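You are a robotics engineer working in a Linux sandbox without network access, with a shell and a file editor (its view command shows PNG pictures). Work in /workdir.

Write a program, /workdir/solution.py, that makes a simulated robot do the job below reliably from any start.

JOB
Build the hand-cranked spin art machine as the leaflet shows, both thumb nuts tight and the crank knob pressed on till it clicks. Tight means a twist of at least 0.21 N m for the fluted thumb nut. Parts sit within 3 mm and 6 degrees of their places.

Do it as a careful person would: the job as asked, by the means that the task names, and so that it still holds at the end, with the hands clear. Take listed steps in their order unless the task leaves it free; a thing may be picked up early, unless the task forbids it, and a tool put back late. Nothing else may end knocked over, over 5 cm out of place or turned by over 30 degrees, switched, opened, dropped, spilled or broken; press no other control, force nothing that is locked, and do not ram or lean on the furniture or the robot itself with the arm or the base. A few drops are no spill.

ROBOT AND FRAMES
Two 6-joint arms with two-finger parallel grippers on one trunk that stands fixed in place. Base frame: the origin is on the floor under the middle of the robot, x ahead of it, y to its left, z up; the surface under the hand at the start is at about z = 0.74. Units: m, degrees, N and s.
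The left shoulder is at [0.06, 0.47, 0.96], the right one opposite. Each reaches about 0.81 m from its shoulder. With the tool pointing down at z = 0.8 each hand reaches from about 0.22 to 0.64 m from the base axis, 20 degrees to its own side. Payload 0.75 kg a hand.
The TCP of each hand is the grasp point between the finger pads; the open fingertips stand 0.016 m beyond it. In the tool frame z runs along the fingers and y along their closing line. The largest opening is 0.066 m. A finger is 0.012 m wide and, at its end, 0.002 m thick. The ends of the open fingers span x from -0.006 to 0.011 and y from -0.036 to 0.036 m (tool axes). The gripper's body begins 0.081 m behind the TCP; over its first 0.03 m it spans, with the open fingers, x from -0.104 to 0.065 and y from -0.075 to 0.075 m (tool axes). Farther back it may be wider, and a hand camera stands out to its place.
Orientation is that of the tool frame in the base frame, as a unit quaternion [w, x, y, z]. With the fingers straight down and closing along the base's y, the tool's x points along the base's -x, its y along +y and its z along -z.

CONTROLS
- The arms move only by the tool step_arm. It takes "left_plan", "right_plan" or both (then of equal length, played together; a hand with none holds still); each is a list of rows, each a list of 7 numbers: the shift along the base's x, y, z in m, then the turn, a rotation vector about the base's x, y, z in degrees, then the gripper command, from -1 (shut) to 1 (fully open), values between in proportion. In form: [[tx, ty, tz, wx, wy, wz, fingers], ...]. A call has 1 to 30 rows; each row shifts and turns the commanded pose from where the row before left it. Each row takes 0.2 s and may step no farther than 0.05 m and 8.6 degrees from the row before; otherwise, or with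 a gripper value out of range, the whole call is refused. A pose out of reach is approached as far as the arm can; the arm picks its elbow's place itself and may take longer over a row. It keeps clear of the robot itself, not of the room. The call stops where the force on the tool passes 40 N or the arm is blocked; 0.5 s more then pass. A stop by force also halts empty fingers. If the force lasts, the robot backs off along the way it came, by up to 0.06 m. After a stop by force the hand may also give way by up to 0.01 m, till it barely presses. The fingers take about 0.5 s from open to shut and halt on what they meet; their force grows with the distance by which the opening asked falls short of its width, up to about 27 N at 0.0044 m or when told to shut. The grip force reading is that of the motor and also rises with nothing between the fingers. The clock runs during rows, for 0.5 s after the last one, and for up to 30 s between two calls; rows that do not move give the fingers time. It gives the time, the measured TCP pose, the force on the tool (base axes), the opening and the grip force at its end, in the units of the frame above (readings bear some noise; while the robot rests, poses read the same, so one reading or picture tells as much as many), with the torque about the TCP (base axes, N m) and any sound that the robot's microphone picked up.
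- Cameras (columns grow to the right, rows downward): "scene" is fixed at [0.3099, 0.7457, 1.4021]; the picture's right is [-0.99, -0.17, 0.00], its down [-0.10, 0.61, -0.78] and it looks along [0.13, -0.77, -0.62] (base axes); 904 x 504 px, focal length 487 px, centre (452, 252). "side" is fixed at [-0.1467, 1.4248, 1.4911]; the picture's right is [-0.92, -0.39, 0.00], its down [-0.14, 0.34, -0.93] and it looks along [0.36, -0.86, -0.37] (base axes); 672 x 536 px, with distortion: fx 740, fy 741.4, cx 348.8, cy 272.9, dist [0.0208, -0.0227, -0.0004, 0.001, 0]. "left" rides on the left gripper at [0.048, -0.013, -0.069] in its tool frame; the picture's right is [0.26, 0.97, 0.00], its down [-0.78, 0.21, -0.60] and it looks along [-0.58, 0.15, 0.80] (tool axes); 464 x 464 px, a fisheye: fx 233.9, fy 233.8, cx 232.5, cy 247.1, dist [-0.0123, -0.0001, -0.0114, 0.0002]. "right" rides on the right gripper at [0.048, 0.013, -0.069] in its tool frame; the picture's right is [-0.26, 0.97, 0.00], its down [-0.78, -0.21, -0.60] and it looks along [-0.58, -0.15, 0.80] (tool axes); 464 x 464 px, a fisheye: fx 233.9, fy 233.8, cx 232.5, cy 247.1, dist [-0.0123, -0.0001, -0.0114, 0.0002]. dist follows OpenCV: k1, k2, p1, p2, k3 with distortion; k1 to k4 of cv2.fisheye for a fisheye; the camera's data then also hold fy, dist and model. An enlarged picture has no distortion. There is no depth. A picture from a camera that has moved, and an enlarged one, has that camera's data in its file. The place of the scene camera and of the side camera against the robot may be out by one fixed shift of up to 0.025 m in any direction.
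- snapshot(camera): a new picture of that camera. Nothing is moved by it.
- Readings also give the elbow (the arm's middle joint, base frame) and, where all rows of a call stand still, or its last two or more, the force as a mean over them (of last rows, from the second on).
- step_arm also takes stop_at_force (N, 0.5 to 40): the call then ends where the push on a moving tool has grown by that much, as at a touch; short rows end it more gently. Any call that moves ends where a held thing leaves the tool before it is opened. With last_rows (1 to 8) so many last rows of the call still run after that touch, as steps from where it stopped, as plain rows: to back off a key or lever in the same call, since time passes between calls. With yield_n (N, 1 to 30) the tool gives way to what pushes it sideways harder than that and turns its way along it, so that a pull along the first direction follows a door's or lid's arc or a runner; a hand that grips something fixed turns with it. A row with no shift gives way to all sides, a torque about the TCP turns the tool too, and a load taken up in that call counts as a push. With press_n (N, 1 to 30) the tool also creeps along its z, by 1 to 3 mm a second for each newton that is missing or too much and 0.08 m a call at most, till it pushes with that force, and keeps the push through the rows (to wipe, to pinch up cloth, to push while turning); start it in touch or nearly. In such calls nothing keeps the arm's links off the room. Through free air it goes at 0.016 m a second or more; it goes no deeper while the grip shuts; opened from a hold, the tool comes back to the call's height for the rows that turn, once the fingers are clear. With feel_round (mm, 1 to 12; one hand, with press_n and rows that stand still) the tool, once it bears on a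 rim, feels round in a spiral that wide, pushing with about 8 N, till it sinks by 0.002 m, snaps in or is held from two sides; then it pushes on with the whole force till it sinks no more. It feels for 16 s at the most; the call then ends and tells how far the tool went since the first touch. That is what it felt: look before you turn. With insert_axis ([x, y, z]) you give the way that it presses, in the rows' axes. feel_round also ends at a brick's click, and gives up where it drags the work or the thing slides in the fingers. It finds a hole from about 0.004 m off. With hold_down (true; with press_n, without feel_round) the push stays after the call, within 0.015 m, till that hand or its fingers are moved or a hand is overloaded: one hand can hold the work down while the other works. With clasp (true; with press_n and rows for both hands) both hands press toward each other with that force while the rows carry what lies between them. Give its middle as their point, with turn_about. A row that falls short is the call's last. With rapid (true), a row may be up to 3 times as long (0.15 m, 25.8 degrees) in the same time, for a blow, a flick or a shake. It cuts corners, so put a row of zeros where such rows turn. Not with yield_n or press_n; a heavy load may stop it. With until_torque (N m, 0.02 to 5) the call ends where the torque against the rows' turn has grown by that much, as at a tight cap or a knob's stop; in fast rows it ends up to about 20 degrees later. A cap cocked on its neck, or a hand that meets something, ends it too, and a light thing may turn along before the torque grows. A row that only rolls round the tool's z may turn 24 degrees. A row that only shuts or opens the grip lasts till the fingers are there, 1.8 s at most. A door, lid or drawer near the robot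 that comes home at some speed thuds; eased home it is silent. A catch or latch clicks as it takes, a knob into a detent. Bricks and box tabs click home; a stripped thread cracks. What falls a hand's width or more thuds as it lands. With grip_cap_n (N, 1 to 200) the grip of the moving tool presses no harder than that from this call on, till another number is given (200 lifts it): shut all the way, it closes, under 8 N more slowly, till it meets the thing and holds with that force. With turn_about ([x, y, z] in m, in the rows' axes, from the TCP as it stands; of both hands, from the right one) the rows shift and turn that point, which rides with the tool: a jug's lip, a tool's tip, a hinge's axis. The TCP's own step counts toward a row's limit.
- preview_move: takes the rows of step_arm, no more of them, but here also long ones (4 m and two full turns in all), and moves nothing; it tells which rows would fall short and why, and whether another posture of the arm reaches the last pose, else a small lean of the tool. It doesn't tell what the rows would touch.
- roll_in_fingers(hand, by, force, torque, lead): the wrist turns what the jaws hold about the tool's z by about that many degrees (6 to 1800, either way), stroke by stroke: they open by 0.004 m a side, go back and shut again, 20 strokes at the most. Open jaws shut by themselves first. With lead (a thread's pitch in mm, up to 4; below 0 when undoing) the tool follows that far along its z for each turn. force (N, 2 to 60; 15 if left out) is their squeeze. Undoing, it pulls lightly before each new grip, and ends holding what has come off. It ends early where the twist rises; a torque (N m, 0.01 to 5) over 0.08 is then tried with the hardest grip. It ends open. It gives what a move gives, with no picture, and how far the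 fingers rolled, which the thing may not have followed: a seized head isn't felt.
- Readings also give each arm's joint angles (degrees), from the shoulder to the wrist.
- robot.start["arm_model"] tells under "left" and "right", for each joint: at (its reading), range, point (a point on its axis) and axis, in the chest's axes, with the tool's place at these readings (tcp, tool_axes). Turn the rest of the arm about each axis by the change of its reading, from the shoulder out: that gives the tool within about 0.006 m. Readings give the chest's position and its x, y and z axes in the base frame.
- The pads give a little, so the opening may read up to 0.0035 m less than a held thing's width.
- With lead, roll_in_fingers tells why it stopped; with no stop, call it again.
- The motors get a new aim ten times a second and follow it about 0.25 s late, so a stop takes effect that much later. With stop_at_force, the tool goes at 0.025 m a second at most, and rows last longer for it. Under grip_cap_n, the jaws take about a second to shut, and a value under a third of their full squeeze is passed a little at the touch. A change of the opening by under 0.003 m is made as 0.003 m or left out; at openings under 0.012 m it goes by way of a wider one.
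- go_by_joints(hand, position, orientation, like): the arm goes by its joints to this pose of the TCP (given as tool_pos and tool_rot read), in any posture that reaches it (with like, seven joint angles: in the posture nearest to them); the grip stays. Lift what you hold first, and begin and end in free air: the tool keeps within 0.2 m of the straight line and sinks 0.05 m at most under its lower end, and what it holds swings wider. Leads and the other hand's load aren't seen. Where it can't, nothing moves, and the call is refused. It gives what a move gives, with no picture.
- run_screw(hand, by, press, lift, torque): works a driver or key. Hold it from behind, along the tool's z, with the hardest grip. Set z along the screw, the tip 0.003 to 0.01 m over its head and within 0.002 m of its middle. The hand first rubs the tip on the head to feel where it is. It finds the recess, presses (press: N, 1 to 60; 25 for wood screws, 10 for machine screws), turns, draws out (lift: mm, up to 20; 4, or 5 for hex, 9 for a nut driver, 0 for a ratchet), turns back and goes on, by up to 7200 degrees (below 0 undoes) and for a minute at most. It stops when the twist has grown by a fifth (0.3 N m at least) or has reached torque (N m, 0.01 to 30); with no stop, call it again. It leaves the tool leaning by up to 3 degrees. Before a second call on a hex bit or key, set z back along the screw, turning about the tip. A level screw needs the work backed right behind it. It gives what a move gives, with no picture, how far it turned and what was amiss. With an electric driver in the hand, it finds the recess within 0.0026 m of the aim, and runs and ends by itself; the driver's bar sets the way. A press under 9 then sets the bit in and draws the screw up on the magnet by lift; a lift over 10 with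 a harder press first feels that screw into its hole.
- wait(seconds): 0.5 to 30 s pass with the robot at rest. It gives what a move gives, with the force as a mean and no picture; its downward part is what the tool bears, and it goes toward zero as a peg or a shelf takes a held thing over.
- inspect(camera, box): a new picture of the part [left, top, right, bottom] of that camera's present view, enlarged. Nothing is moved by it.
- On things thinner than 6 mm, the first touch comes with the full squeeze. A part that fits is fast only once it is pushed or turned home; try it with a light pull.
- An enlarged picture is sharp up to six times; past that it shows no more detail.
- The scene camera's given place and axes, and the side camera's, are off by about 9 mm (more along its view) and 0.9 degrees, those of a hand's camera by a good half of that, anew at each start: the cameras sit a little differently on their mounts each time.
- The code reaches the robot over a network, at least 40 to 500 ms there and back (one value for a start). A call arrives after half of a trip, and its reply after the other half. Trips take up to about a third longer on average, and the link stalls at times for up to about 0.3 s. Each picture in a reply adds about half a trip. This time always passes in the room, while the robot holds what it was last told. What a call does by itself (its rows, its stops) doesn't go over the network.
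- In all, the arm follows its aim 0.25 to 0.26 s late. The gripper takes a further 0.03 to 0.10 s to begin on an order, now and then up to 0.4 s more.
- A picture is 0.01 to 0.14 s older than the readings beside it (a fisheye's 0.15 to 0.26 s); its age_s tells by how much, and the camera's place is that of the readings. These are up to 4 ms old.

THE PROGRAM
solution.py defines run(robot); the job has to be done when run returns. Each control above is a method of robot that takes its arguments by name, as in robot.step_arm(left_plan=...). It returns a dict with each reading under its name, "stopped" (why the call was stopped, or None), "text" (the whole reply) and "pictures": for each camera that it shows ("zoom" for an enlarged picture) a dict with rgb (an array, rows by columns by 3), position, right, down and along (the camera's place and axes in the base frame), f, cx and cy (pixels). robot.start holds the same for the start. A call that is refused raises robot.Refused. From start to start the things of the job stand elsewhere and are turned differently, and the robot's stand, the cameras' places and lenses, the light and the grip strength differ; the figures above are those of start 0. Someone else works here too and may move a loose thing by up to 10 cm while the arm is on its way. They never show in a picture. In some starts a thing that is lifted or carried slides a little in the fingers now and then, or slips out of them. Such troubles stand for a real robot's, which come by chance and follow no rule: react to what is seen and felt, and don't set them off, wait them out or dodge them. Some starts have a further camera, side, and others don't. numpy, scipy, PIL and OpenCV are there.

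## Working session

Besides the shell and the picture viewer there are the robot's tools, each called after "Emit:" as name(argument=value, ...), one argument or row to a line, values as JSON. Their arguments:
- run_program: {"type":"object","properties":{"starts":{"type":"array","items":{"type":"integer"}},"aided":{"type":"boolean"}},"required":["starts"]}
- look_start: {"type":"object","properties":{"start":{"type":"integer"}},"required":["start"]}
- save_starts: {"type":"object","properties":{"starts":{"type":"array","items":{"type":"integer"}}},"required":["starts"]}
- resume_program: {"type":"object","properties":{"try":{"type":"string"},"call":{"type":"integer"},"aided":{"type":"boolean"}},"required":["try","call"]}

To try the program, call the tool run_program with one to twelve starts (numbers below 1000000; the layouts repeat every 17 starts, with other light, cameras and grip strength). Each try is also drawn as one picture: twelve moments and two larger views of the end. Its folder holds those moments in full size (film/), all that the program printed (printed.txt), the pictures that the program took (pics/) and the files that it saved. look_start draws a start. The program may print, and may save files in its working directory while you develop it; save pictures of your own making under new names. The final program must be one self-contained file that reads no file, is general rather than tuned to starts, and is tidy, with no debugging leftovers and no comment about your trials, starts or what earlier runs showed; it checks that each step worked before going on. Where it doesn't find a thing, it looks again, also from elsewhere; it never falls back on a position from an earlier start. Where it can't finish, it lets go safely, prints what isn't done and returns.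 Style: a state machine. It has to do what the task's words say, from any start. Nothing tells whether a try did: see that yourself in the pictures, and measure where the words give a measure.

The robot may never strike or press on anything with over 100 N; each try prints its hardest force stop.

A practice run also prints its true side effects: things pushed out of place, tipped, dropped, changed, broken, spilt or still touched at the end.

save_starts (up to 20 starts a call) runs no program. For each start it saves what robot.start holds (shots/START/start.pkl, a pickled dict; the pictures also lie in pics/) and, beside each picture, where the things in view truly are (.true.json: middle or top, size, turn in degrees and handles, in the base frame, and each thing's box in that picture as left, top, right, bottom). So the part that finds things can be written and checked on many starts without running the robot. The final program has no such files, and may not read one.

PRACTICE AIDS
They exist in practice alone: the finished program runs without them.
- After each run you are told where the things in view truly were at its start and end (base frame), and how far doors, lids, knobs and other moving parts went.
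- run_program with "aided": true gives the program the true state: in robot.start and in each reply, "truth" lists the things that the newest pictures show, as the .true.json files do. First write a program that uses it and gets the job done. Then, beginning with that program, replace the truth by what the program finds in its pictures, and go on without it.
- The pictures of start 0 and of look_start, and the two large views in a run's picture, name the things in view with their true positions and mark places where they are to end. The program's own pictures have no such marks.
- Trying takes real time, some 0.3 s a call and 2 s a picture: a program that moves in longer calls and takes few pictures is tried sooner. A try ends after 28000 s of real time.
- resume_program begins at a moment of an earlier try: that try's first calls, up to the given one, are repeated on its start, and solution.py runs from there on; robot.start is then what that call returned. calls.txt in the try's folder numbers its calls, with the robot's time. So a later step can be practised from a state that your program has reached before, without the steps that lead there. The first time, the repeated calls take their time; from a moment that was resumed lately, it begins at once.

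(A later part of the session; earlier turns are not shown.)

```bash
cd /workdir; python3 dev/lg.py 031 | grep -v "^ *$" | sed 's/; the commanded.*//' | cut -c1-200 | awk '{printf "%s%s", (/^031/?"\n":" "), $0}' | sed 's/  */ /g'
```

```text
031_start61 |1@108 feed15@156 ease ease feed14@191 |2@196 sd |9@545 tw0.36 |10@640 sd tw0.32 |11@754 sd |12@834 852 DROP pink bottle 8 [ 475.1 -162.3 839.2] search |13@892 913 DROP bowl 8 [426.7 126.8 895.1] search search |14@958 980 DROP cradle 3 [ 377.8 -240.1 857.9] search push |17@1113 search sd |18@1189 sd 1245 ! step_arm | heard: thud [([0.391, -0.1726, 0.8803], [-8.9, -8.5, -0.7])] 1246 DROP knob 5 [ 388.4 -181.5 874.8] 1260(1802s) SETBACK the knob is not in its seat search search search push search 1398(2082s) END done 18 real 3254 cpu 333 rss 249
031_start68 |6@348 365 DROP pillar 5 [ 466.8 -159.6 863.6] search sd |7@461 search sd |8@586 push 627 DROP bridge 6 [522. -96.5 865.3] 641(850s) SETBACK the bridge is not in its seat search |9@705 723 DROP nut 3 [ 438.7 -276.3 848.4] 737(988s) SETBACK the nut is not in its seat search tw0.39 |10@838 search sd tw0.38 |11@987 sd nohold@1033 |12@1051 1070 DROP pink bottle 7 [458.3 32.4 893.8] 1084(1566s) SETBACK the pink bottle is not in its seat search |13@1123 1141 ! step_arm | heard: thud [([0.4292, 0.1824, 0.8823], [-10.5, 7.4, -2.7])] 1142 DROP bowl 4 [412.1 199. 887.4] search |17@1294 sd 1353 DROP crank arm 5 [ 352.3 -116.4 836.3] search |18@1400 sd 1449 DROP knob 6 [ 366.4 -194.8 854.8] search snap 1517(2209s) END done 19 real 3654 cpu 419 rss 249
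031_start69 |5@299 feed23@359 |8@462 486 DROP bridge 7 [423.1 27.8 853. ] 500(632s) SETBACK the bridge is not in its seat search search search 612(992s) END done 8 real 1536 cpu 239 rss 214
031_start70 |0@73 93 DROP bush 4 [290.9 37.6 779.6] search |1@146 163 DROP bush 7 [275.2 -53.5 806.7] search |4@304 ease |5@354 373 DROP spindle gear 6 [ 510.2 -354.1 811.1] search |7@478 496 DROP pillar 2 [315.7 157.9 845.3] search |8@556 575 DROP bridge 5 [403.9 -48.4 864.8] 589(717s) SETBACK the bridge is not in its seat search push sd topple 624 ! step_arm | the right forearm leant on something, up to 12 N | heard: thud [([0.5133, -0.5881, 0.9937], [7.4, -5.0, -4.1])] search 625 ! step_arm right hand out of reach, approached as far as the arm can: row 4 (row 4: joint 5 at its end (1 is at the shoulder); sho 625(827s) SETBACK the arm does not get there 627 ! step_arm right hand out of reach, approached as far as the arm can: row 2 (row 2: joint 5 at its end (1 is at the shoulder); sho 627(829s) SETBACK the arm does not get there 629 ! step_arm right hand out of reach, approached as far as the arm can: row 2 (row 2: joint 5 at its end (1 is at the shoulder); sho 629(831s) SETBACK the arm does not get there 631 ! step_arm right hand out of reach, approached as far as the arm can: row 2 (row 2: joint 5 at its end (1 is at the shoulder); sho 631(833s) SETBACK the arm does not get there 633 ! step_arm right hand out of reach, approached as far as the arm can: row 2 (row 2: joint 5 at its end (1 is at the shoulder); sho 633(834s) SETBACK the arm does not get there 635 ! step_arm right hand out of reach, approached as far as the arm can: row 2 (row 2: joint 5 at its end (1 is at the shoulder); sho 635(836s) SETBACK the arm does not get there 637 ! step_arm right hand out of reach, approached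 as far as the arm can: row 2 (row 2: joint 5 at its end (1 is at the shoulder); sho 637(838s) SETBACK the arm does not get there 639 ! step_arm right hand out of reach, approached as far as the arm can: row 2 (row 2: joint 5 at its end (1 is at the shoulder); sho 639(840s) SETBACK the arm does not get there 641 ! step_arm right hand out of reach, approached as far as the arm can: row 2 (row 2: joint 5 at its end (1 is at the shoulder); sho 641(842s) SETBACK the arm does not get there 643 ! step_arm right hand out of reach, approached as far as the arm can: row 2 (row 2: joint 5 at its end (1 is at the shoulder); sho 643(843s) SETBACK the arm does not get there 645 ! step_arm right hand out of reach, approached as far as the arm can: row 2 (row 2: joint 5 at its end (1 is at the shoulder); sho 645(845s) SETBACK the arm does not get there 645(845s) END done 8 real 1351 cpu 157 rss 242
031_start71 |0@69 88 DROP bush 5 [ 478.8 -108.1 805.6] 102(148s) SETBACK the bush is not in its seat search |3@247 266 DROP crank gear 6 [ 497.8 -130.3 861.3] 280(374s) SETBACK the crank gear is not in its seat search |4@337 357 DROP double gear 9 [ 586.9 -168.2 821.1] search |5@413 435 DROP spindle gear 6 [ 602.7 -318.8 809.4] search ease |7@563 582 DROP pillar 6 [489.6 134.9 849.4] 596(800s) SETBACK the pillar is not in its seat search search search search push 786(1125s) SETBACK the pillar can't be taken search search 841(1226s) SETBACK there is no headway with the pillar search search search search search push 1046(1586s) SETBACK the pillar can't be taken search 1124(1720s) END done 7 real 2499 cpu 541 rss 244
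031_start72 |4@244 feed10@284 ease |7@431 449 DROP pillar 4 [450.9 97.6 858.9] 463(575s) SETBACK the pillar is not in its seat search search sd topple 512 ! step_arm left hand out of reach, approached as far as the arm can: row 8 (row 8: joint 2, 5 at its end (1 is at the shoulder); s 512(672s) SETBACK the arm does not get there 514 ! step_arm left hand out of reach, approached as far as the arm can: row 4 (row 4: joint 5 at its end (1 is at the shoulder); shor 514(674s) SETBACK the arm does not get there 516 ! step_arm left hand out of reach, approached as far as the arm can: row 2 (row 2: joint 5 at its end (1 is at the shoulder); shor 516(676s) SETBACK the arm does not get there 518 ! step_arm left hand out of reach, approached as far as the arm can: row 2 (row 2: joint 5 at its end (1 is at the shoulder); shor 518(678s) SETBACK the arm does not get there 520 ! step_arm left hand out of reach, approached as far as the arm can: row 2 (row 2: joint 5 at its end (1 is at the shoulder); shor 520(680s) SETBACK the arm does not get there 522 ! step_arm left hand out of reach, approached as far as the arm can: row 2 (row 2: joint 5 at its end (1 is at the shoulder); shor 522(682s) SETBACK the arm does not get there 524 ! step_arm left hand out of reach, approached as far as the arm can: row 1 (row 1: joint 5 at its end (1 is at the shoulder); shor 524(684s) SETBACK the arm does not get there 526 ! step_arm left hand out of reach, approached as far as the arm can: row 1 (row 1: joint 5 at its end (1 is at the shoulder); shor 526(686s) SETBACK the arm does not get there 528 ! step_arm left hand out of reach, approached as far as the arm can: row 1 (row 1: joint 5 at its end (1 is at the shoulder); shor 528(688s) SETBACK the arm does not get there 530 ! step_arm left hand out of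 reach, approached as far as the arm can: row 1 (row 1: joint 5 at its end (1 is at the shoulder); shor 530(690s) SETBACK the arm does not get there 532 ! step_arm left hand out of reach, approached as far as the arm can: row 1 (row 1: joint 5 at its end (1 is at the shoulder); shor 532(692s) SETBACK the arm does not get there 532(692s) END done 7 real 1157 cpu 101 rss 216
031_start73 |4@262 278 ! step_arm | stopped in row 5 (right hand): the held thing left the tool 278(382s) SETBACK stopped in row 5 (right hand): the held thing left the tool search |6@366 384 DROP pillar 8 [ 479.3 -171.6 846.8] 398(547s) SETBACK the pillar is not in its seat search nohold@426 |7@459 sd 507 DROP pillar 4 [433.1 108.9 855.3] 521(713s) SETBACK the pillar is not in its seat search |9@633 651 DROP nut 6 [ 462.6 -155.1 843.9] 665(906s) SETBACK the nut is not in its seat search tw0.43 |10@757 777 ! step_arm | stopped in row 5 (right hand): the held thing left the tool 777(1126s) SETBACK stopped in row 5 (right hand): the held thing left the tool push sd topple search sd topple search sd tw0.37 |11@1029 sd 1087 DROP teal bottle 2 [398.5 87.8 877.2] search |12@1129 sd |14@1236 search sd 1307 DROP cradle 3 [339. -53.6 873. ] search |15@1358 sd 1407 DROP canvas 2 [308.3 -71.5 863.8] search |17@1489 sd 1544 DROP crank arm 5 [326.9 -62.4 833.2] search |18@1585 search sd snap 1682(2672s) END done 19 real 3988 cpu 488 rss 252
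031_start74 |4@246 feed14@293 ease |7@421 440 DROP pillar 7 [488.5 160.2 846.6] 454(709s) SETBACK the pillar is not in its seat search sd |9@603 622 DROP nut 7 [ 486.2 -158.9 839.3] 636(1028s) SETBACK the nut is not in its seat search tw0.35 |10@756 search sd topple search sd 923 DROP nut 4 [442.6 76.8 837.8] search search tw0.40 |11@1037 sd |12@1111 sd feed12@1180 1180(2145s) SETBACK the pink bottle does not go on |14@1242 sd 1298 DROP cradle 2 [330.8 -55.1 862.4] search |15@1347 sd |18@1486 sd snap 1591(2833s) END done 19 real 4699 cpu 563 rss 248
031_start75 |5@274 feed18@322 ease |6@336 358 DROP pillar 3 [295. 110.4 825.4] search sd |7@455 search |9@588 tw0.43 |10@683 tw0.35 |11@757 sd |12@829 sd feed12@894 894(1450s) SETBACK the pink bottle does not go on |14@951 sd 1009 DROP cradle 3 [ 300.1 -152.1 827.9] search sd |15@1084 1103 DROP canvas 3 [ 282.8 -312. 846.3] search |16@1148 1166 DROP ring 8 [447. 228.3 887.9] search |17@1203 1225 ! step_arm | heard: thud [([0.4711, 0.1328, 0.9063], [-12.4, 10.7, 0.1])] 1226 DROP crank arm 7 [483.4 112.5 902. ] search |18@1267 sd snap 1364(2250s) END done 19 real 3587 cpu 310 rss 251
031_start76 |5@292 ease |8@474 ease ease 560(610s) SETBACK the bridge does not go home ease 617(668s) SETBACK the bridge is not in its seat feed11@668 ease ease |9@693 feed14@737 tw0.36 |10@788 sd sd tw0.40 |11@932 951 DROP teal bottle 5 [ 376.1 -217. 890.9] search 977 ! step_arm | stopped in row 10 (right hand): the held thing left the tool 977(1184s) SETBACK stopped in row 10 (right hand): the held thing left the tool search |12@1017 1038 DROP pink bottle 9 [357.2 56.3 823.6] |13@1043 1061 DROP bowl 9 [414.5 19.5 895.8] search |14@1107 1130 DROP cradle 2 [ 398.5 -319.4 858.5] search |15@1177 1194 DROP canvas 4 [ 428.6 -317.6 852.2] search |16@1236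 1254 DROP ring 9 [507.7 48.7 885.7] search |17@1299 sd 1355 DROP crank arm 8 [404.6 -49.7 894.4] search |18@1397 sd 1449 DROP knob 3 [327.5 128.7 857.9] search snap 1510(1880s) END done 19 real 3436 cpu 274 rss 249
031_start77 |5@278 ease ease |9@493 feed14@535 tw0.33 |10@578 sd search search sd tw0.35 |11@767 sd 816 DROP teal bottle 7 [ 471.2 -189.5 866.6] search sd |12@886 903 DROP pink bottle 6 [ 525.7 -372.9 821.5] search sd |13@973 991 DROP bowl 9 [430.1 94.2 894.1] search |14@1030 1056 DROP cradle 4 [ 387.7 -219.4 860.8] search sd topple 1093 ! step_arm right hand out of reach, approached as far as the arm can: row 2 (row 2: joint 5 at its end (1 is at the shoulder); sho 1093(1755s) SETBACK the arm does not get there 1095 ! step_arm right hand out of reach, approached as far as the arm can: row 1 (row 1: joint 5 at its end (1 is at the shoulder); sho 1095(1757s) SETBACK the arm does not get there 1097 ! step_arm right hand out of reach, approached as far as the arm can: row 2 (row 2: joint 5 at its end (1 is at the shoulder); sho 1097(1760s) SETBACK the arm does not get there 1099 ! step_arm right hand out of reach, approached as far as the arm can: row 1 (row 1: joint 5 at its end (1 is at the shoulder); sho 1099(1761s) SETBACK the arm does not get there 1101 ! step_arm right hand out of reach, approached as far as the arm can: row 1 (row 1: joint 5 at its end (1 is at the shoulder); sho 1101(1763s) SETBACK the arm does not get there 1103 ! step_arm right hand out of reach, approached as far as the arm can: row 1 (row 1: joint 5 at its end (1 is at the shoulder); sho 1103(1765s) SETBACK the arm does not get there 1105 ! step_arm right hand out of reach, approached as far as the arm can: row 1 (row 1: joint 5 at its end (1 is at the shoulder); sho 1105(1767s) SETBACK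 the arm does not get there 1107 ! step_arm right hand out of reach, approached as far as the arm can: row 1 (row 1: joint 5 at its end (1 is at the shoulder); sho 1107(1769s) SETBACK the arm does not get there 1109 ! step_arm right hand out of reach, approached as far as the arm can: row 1 (row 1: joint 5 at its end (1 is at the shoulder); sho 1109(1771s) SETBACK the arm does not get there 1111 ! step_arm right hand out of reach, approached as far as the arm can: row 1 (row 1: joint 5 at its end (1 is at the shoulder); sho 1111(1773s) SETBACK the arm does not get there 1113 ! step_arm right hand out of reach, approached as far as the arm can: row 1 (row 1: joint 5 at its end (1 is at the shoulder); sho 1113(1775s) SETBACK the arm does not get there 1115 ! step_arm right hand out of reach, approached as far as the arm can: row 1 (row 1: joint 5 at its end (1 is at the shoulder); sho 1115(1777s) SETBACK the arm does not get there 1115(1777s) END done 14 real 2904 cpu 233 rss 258
031_start79 |5@297 feed10@365 ease |9@546 sd tw0.42 |10@662 search sd tw0.41 |11@775 sd sd |12@887 sd 940 DROP pink bottle 9 [332.3 209.9 825.8] 942 ! step_arm | heard: thud, thud [([0.3326, 0.2068, 0.9168], [3.5, -3.3, -6.6])] 954(1265s) SETBACK the pink bottle is not in its seat search search search 1059(1474s) SETBACK SKIP pink bottle |13@1059 1078 DROP bowl 9 [393.1 149.9 919.7] 1092(1517s) SETBACK the bowl is not in its seat search |14@1135 1157 DROP cradle 8 [ 497.3 -254.6 785. ] search |15@1195 1213 DROP canvas 3 [ 341.1 -251.8 823.2] search |16@1248 1265 ! step_arm | heard: thud [([0.5358, 0.2883, 0.8997], [0.1, 0.1, -5.6])] 1266 DROP ring 7 [492.4 229.3 886.6] search search |17@1311 1335 DROP crank arm 2 [537.8 224. 853.4] search |18@1382 1401 DROP knob 8 [311. -81. 839.9] search sd snap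 1495(2083s) END done 19 real 3536 cpu 312 rss 257
```

```bash
cd /workdir; W=220 python3 dev/lg.py 031_start75 1225 1364 'plan|feed|hold|SETB|alone|found|snap|push|PRESS|CHECK|obs.*crank arm'
```

```text
1226 SETBACK injected
1233 obs l d [0. 0 -0.1 0 0. 0 ] crank arm:81
1233 found [('crank arm', 81, (508, 154, 754), 0)] missing [] truth []
1233 plan 5.8 left crank arm [498.1 166.7] lean 8 seat cpu 2.3
1236 obs l d [-0.1 -0.1 0.1 0 0 0. ] knob:85 crank arm:72
1237 obs l d [0 0 -0.1 0 0. 0 ] crank arm:76
1237 plan 5.5 left crank arm [498.4 166.8] lean 8 seat cpu 1.8
1241 obs l d [-0.1 -0.1 -0.1 0 0. 0 ] crank arm:80
1248 hold True 91 moved(tool) [-0.2 -0.2 0.7 0.3 -0.1 0 ] open 6.5
1252 hold True 88 moved(tool) [-0.7 -0.1 0.4 -0.2 1.2 2. ] open 6.5
1261 feed to 6.5 True (0.3 -1.3|16.9)(0.0 -0.9|15.6)(-0.4 0.8|13.8)(-0.0 0.1|11.2)(0.0 0.6|8.8)(0.1 0.4|8.7)(-0.1 0.2|4.2) [-0.3 -0.2 -1.1] F [6.8 -12.2 -1. ]
1262 feed to 1.0 True (0.0 0.6|0.0) [-0.6 -0.5 -0.2] F [4.1 -9.6 -0.1]
1264 CHECK 17 crank arm
1267 alone crank arm 84 [0. 0.4 0.2 0.1 -2.9 -0.4]
1267 plan 7.6 left knob [409.1 324.4] lean 23 spot [555.2 52. ] tilt 87 cpu 3.9
1271 plan 7.1 left knob [409.2 325.1] lean 23 spot [554.9 51.7] tilt 87 cpu 4.2
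1283 hold True 87 moved(tool) [0.6 -0.4 0.9 -1.1 0.1 -0.7] open 35.3
1287 hold True 95 moved(tool) [0.5 -0.3 -0.9 0 0. -0.3] open 35.3
1294 feed to 0.0 False (-0.2 0.3|6.6)(0.3 -0.1|5.0)(0.5 -0.3|5.0)(-0.7 -0.2|1.5)(0.1 -0.5|1.3)(0.3 -0.5|1.4) [0.1 0.4 0 ] F [-6.2 6.6 4.4]
1300 plan 4.1 right knob [558.6 51. ] lean 47 seat cpu 3.0
1305 plan 3.6 right knob [559.6 49.8] lean 46 seat cpu 3.7
1317 hold True 85 moved(tool) [-0.1 0 -0.2 0 0.5 0 ] open 21.6
1321 hold True 89 moved(tool) [-0.1 0 -0.1 0 -0.4 0 ] open 21.6
1321 obs r d [-0.9 -0.1 2.4 0.1 1.9 -0.1] base:85 ~bridge:54 ~bowl:50 ~ring:63 crank arm:79
1330 feed to 9.8 True (-0.5 0.6|17.3)(-0.7 0.9|15.9)(-2.0 -0.1|14.1)(-2.2 0.1|14.0)(0.2 0.3|11.6)(0.5 -0.7|8.1) [-0.4 -0.1 0 ] F [-2.4 -5.6 3.7]
1333 feed to 3.0 True (-0.3 -0.2|5.8)(-0.3 1.2|4.2)(-0.5 0.1|3.0) [-0.3 0.5 0 ] F [-1.5 -4.1 -0.4]
1335 PRESS 18 knob
1340 obs l d [-0.5 -0.1 -0.5 0 0.1 0.1] base:99 bridge:85 ~bowl:57 ring:82 crank arm:89
1340 alone knob 97 [-0.3 0.5 -1. 0.2 -5.3 0.1]
1346 push [326.9 -6.4 849. ] [2.4 -7.9 10.3]
1347 push [326. -6.9 848.6] [-0.9 -4.1 11. ]
1348 push [325.5 -7.4 848.4] [-5. 2.8 13.4]
1349 push [320.4 -9.4 845.6] [-3.8 -5.3 15.6]
1350 ! step_arm | heard: snap [([0.3218, -0.0025, 0.8611], [-5.5, -2.7, 17.8])]
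1350 push [319.5 -10.6 844.5] [-5.5 -2.7 17.8]
1353 CHECK 18 knob
1356 obs l d [0.1 -0.1 0.1 0 0 0 ] base:97 bridge:88 bowl:64 ring:81 ~crank arm:3
1356 alone knob 1 [-0.1 0.3 -1.3 -0.5 -0.2 0 ]
1356 alone knob 4 [1. 0.8 1.5 -1.4 1.8 0.1]
1356 alone knob 4 [0.6 0.4 1. -1.2 1.3 0 ]
1360 obs l d [-0.4 0 0 0. 0 0.1] base:89 bridge:92 bowl:67 ring:87 ~crank arm:5
1360 alone knob 5 [0.9 0.9 1.2 -1.6 1.7 -0.2]
1360 alone knob 6 [0.8 0.9 0.3 -1.4 1.3 -0.1]
1360 alone knob 5 [0.6 0.8 -0.3 -2.1 1.2 0.1]
1364 obs l d [-0.2 0.1 -0.3 0 0 0 ] base:80 bridge:91 bowl:69 ring:80 ~crank arm:4
1364 alone knob 1 [-0.1 -0.1 -0.5 0.1 -0.2 0 ]
1364 alone knob 1 [0. -0.1 -0.3 -0.1 -0.1 0 ]
1364 alone knob 2 [-0.1 0.5 -1.2 -1. -0.3 0 ]
```

View /workdir/runs/031_start75/film.png

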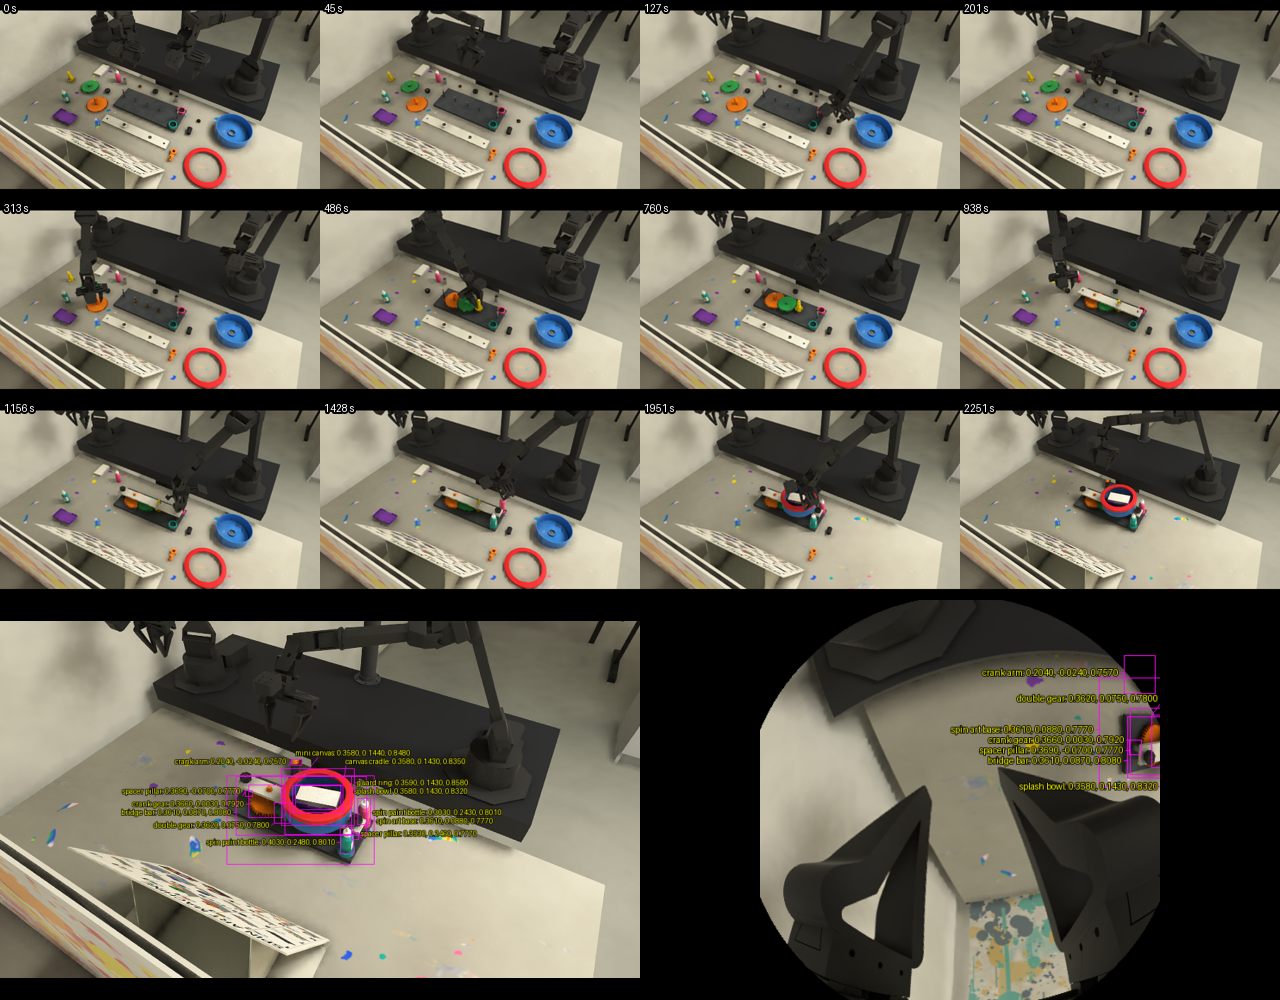

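```bash
cd /workdir; cat src/b_kin.py; for a in "70 590 626" "72 464 513" "77 1056 1094"; do set -- $a; W=330 python3 dev/lg.py 031_start$1 $2 $3 'plan|PUSH|TOPP|found|!|hold'; done; grep -h "^62[3-5] " runs/031_start70/texts.txt | cut -c1-600
```

```text
from a_geom import *


# ---------------------------------------------------------------- arm kinematics

SIDES = {"left": 1.0, "right": -1.0}
ELBOW_OFFSET, UPPER_ARM, FOREARM, HAND = 0.05955, 0.3, 0.3, 0.1998
JOINT_LOW = np.array([-165.0, -95, 10, -110, 22, -165])
JOINT_HIGH = np.array([165.0, 68.5, 170, 110, 120, 165])


def shoulder(side):
    return np.array([0.06, 0.47 * SIDES[side], 0.96])


def forward(side, q):
    """Tool pose, joint points and joint axes for six joint angles in degrees."""
    s = SIDES[side]
    offsets = (shoulder(side), (0, 0, 0), (ELBOW_OFFSET, 0, UPPER_ARM), (0, 0, 0), (0, 0, FOREARM), (0, 0, 0))
    local = np.array([(0, 0, -s), (0, 1, 0), (0, 1, 0), (0, 0, -s), (0, 1, 0), (0, 0, -s)], float)
    T, points, axes = np.eye(4), [], []
    for offset, axis, angle in zip(offsets, local, np.radians(q)):
        T = T @ pose(rot(axis * angle), offset)
        points.append(T[:3, 3])
        axes.append(T[:3, :3] @ axis)
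    return T @ shift(z=HAND), np.array(points), np.array(axes)


def jacobian(side, q):
    """Tool shift (m) and turn (rad) per degree of each joint."""
    T, points, axes = forward(side, q)
    return np.radians(np.vstack([np.cross(axes, T[:3, 3] - points).T, axes.T]))


def inverse(side, T):
    """Joint angles for one tool pose or a stack of them; a pose out of reach gives a straight elbow."""
    s = SIDES[side]
    R = T[..., :3, :3]
    d = T[..., :3, 3] - HAND * R[..., 2] - shoulder(side)
    yaw, out, high = np.arctan2(d[..., 1], d[..., 0]), np.hypot(d[..., 0], d[..., 1]), d[..., 2]
    upper, crook = np.hypot(ELBOW_OFFSET, UPPER_ARM), np.arctan2(ELBOW_OFFSET, UPPER_ARM)
    bend = np.arccos(np.clip((out ** 2 + high ** 2 - upper ** 2 - FOREARM ** 2) / (2 * upper * FOREARM), -1, 1))
    first = np.arctan2(out, high) - np.arctan2(FOREARM * np.sin(bend), upper + FOREARM * np.cos(bend))
    cy, sy = np.cos(yaw)[..., None], np.sin(yaw)[..., None]
    cp, sp = np.cos(first + bend)[..., None], np.sin(first + bend)[..., None]
    ahead = cy * R[..., 0, :] + sy * R[..., 1, :]
    x, y, z = cp * ahead - sp * R[..., 2, :], cy * R[..., 1, :] - sy * R[..., 0, :], sp * ahead + cp * R[..., 2, :]
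    return np.degrees(np.stack([-s * yaw, first - crook, bend + crook, -s * np.arctan2(y[..., 2], x[..., 2]),
                                np.arccos(np.clip(z[..., 2], -1, 1)), -s * np.arctan2(z[..., 1], -z[..., 0])], -1))


def tool_rotation(heading, lean=0.0):
    """Fingers down and leaning toward the heading, which is also the way that the hand's camera faces."""
    return rot_z(heading) @ rot([0, np.radians(180 - lean), 0])
595 found [('bridge', 96, (527, -46, 750), 180)] missing [] truth [([527, -54, 748], -98.0, 177)]
595 plan 18.4 right bridge [526.6 -45.6] lean 45 spot [513.4 -505.3] tilt 70 cpu 23.5
595 PUSH bridge None
599 plan 18.1 right bridge [529.2 -33.4] lean 46 spot [513.5 -505.4] tilt 70 cpu 20.7
613 hold True 78 moved(tool) [3.7 -0.1 3.6 -1.3 -1.3 -0.2] open 44.4
618 hold True 84 moved(tool) [0.5 0.1 -0.1 0.5 0.1 -0.5] open 44.4
621 TOPPLE 8 bridge
624 ! step_arm | the right forearm leant on something, up to 12 N | heard: thud [([0.5133, -0.5881, 0.9937], [7.4, -5.0, -4.1])]
625 ! step_arm right hand out of reach, approached as far as the arm can: row 4 (row 4: joint 5 at its end (1 is at the shoulder); short by 0.033 m and 0.0 degrees) | [([0.5142, -0.5877, 1.0803], [-15.8, 10.5, -5.9])]
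470 found [('pillar', 91, (352, 116, 760), 36, 'P')] missing [] truth [([446, -220, 777], -56.0, 0), ([351, 116, 749], 67.0, 90)]
470 plan 2.6 left pillar [362.6 110. ] lean 17 seat cpu 0.4
476 found [] missing ['pillar'] truth [([446, -220, 777], -56.0, 0), ([351, 116, 749], 67.0, 90)]
486 found [('pillar', 84, (351, 117, 749), 90)] missing [] truth [([446, -220, 777], -56.0, 0), ([351, 116, 749], 67.0, 90)]
486 plan 12.3 left pillar [369.7 109.1] lean 15 spot [279.3 110.1] tilt 25 cpu 15.8
490 plan 11.9 left pillar [370.1 109.2] lean 15 spot [279.4 110.1] tilt 25 cpu 9.8
502 hold True 96 moved(tool) [-1.3 -0.2 -1.1 0 -0.1 0.4] open 16.8
506 hold True 95 moved(tool) [0 0 0.1 0 0 0 ] open 16.8
510 TOPPLE 7 pillar
512 ! step_arm left hand out of reach, approached as far as the arm can: row 8 (row 8: joint 2, 5 at its end (1 is at the shoulder); short by 0.003 m and 0.0 degrees) | [([0.2793, 0.0717, 0.8119], [-8.9, 22.6, 3.0])]
1062 found [('cradle', 96, (373, -308, 752), 180)] missing ['crank arm'] truth [([367, -306, 752], -6.0, 180)]
1062 plan 21.8 right cradle [372.5 -307.9] lean 45 spot [415.2 -435. ] tilt 70 cpu 8.0
1066 plan 27.8 right cradle [371.5 -307.8] lean 30 spot [355.7 -393.2] tilt 85 cpu 7.7
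1082 hold True 94 moved(tool) [0 -0.1 -0.3 -0.1 0.1 0.2] open 56.8
1086 hold True 91 moved(tool) [-0.1 -0.2 0.1 -0.2 0 0.1] open 56.8
1090 TOPPLE 14 cradle
1093 ! step_arm right hand out of reach, approached as far as the arm can: row 2 (row 2: joint 5 at its end (1 is at the shoulder); short by 0.011 m and 0.0 degrees) | [([0.407, -0.3607, 0.8379], [16.6, 6.7, -7.1])]
623 step_arm {} right joints allow a turn about the tool's z of: [110.0, -230.0] | the right forearm leant on something, up to 16 N []
624 step_arm {} right joints allow a turn about the tool's z of: [100.0, -240.0] | the right forearm leant on something, up to 12 N | heard: thud []
625 step_arm {} right hand out of reach, approached as far as the arm can: row 4 (row 4: joint 5 at its end (1 is at the shoulder); short by 0.033 m and 0.0 degrees) | right joints allow a turn about the tool's z of: [90.0, -250.0] []
```

```bash
cd /workdir && wc -l src/*.py && cat dev/ctl.json && ls runs | tail -30
```

```text
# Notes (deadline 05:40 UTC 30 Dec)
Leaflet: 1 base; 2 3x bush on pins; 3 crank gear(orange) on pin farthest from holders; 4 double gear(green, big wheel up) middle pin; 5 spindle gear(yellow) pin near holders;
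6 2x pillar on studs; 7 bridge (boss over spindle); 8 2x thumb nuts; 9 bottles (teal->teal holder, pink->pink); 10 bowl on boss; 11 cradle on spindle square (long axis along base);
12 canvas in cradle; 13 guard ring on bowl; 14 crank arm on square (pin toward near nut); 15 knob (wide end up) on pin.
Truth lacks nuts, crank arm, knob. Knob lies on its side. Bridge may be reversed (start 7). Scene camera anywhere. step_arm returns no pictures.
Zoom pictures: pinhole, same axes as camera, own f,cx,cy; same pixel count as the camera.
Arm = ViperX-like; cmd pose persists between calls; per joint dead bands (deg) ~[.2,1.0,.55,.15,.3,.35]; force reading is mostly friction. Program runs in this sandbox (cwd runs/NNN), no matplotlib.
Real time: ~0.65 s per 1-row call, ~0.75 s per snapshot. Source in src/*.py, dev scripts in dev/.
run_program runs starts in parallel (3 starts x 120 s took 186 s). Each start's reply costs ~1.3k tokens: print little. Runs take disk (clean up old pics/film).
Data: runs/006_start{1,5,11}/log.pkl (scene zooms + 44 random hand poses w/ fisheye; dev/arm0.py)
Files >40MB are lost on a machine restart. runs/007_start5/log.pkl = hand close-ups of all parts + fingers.
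   100 src/a_geom.py
    54 src/b_kin.py
   175 src/c_solids.py
   114 src/d_parts.py
   317 src/e_vision.py
    93 src/f_belief.py
   271 src/g_arm.py
   211 src/h_find.py
   251 src/i_world.py
   108 src/j_space.py
   357 src/k_plan.py
   675 src/l_task.py
  2726 total
{"setbacks": 7, "searches": 3, "drops": {"68": [0, 18, 0.4], "69": [0, 18, 0.4], "70": [0, 18, 0.4], "71": [0, 18, 0.4], "72": [6, 18, 0.6], "73": [6, 18, 0.6], "74": [6, 18, 0.6], "75": [6, 18, 0.6], "76": [11, 18, 0.9], "77": [11, 18, 0.9], "79": [11, 18, 0.9], "61": [12, 18, 0.9]}}029_start45
029_start46
029_start47
029_start48
029_start49
029_start50
030_start51
030_start53
030_start54
030_start55
030_start57
030_start58
030_start61
030_start63
030_start64
030_start65
030_start66
030_start67
031_start61
031_start68
031_start69
031_start70
031_start71
031_start72
031_start73
031_start74
031_start75
031_start76
031_start77
031_start79
```

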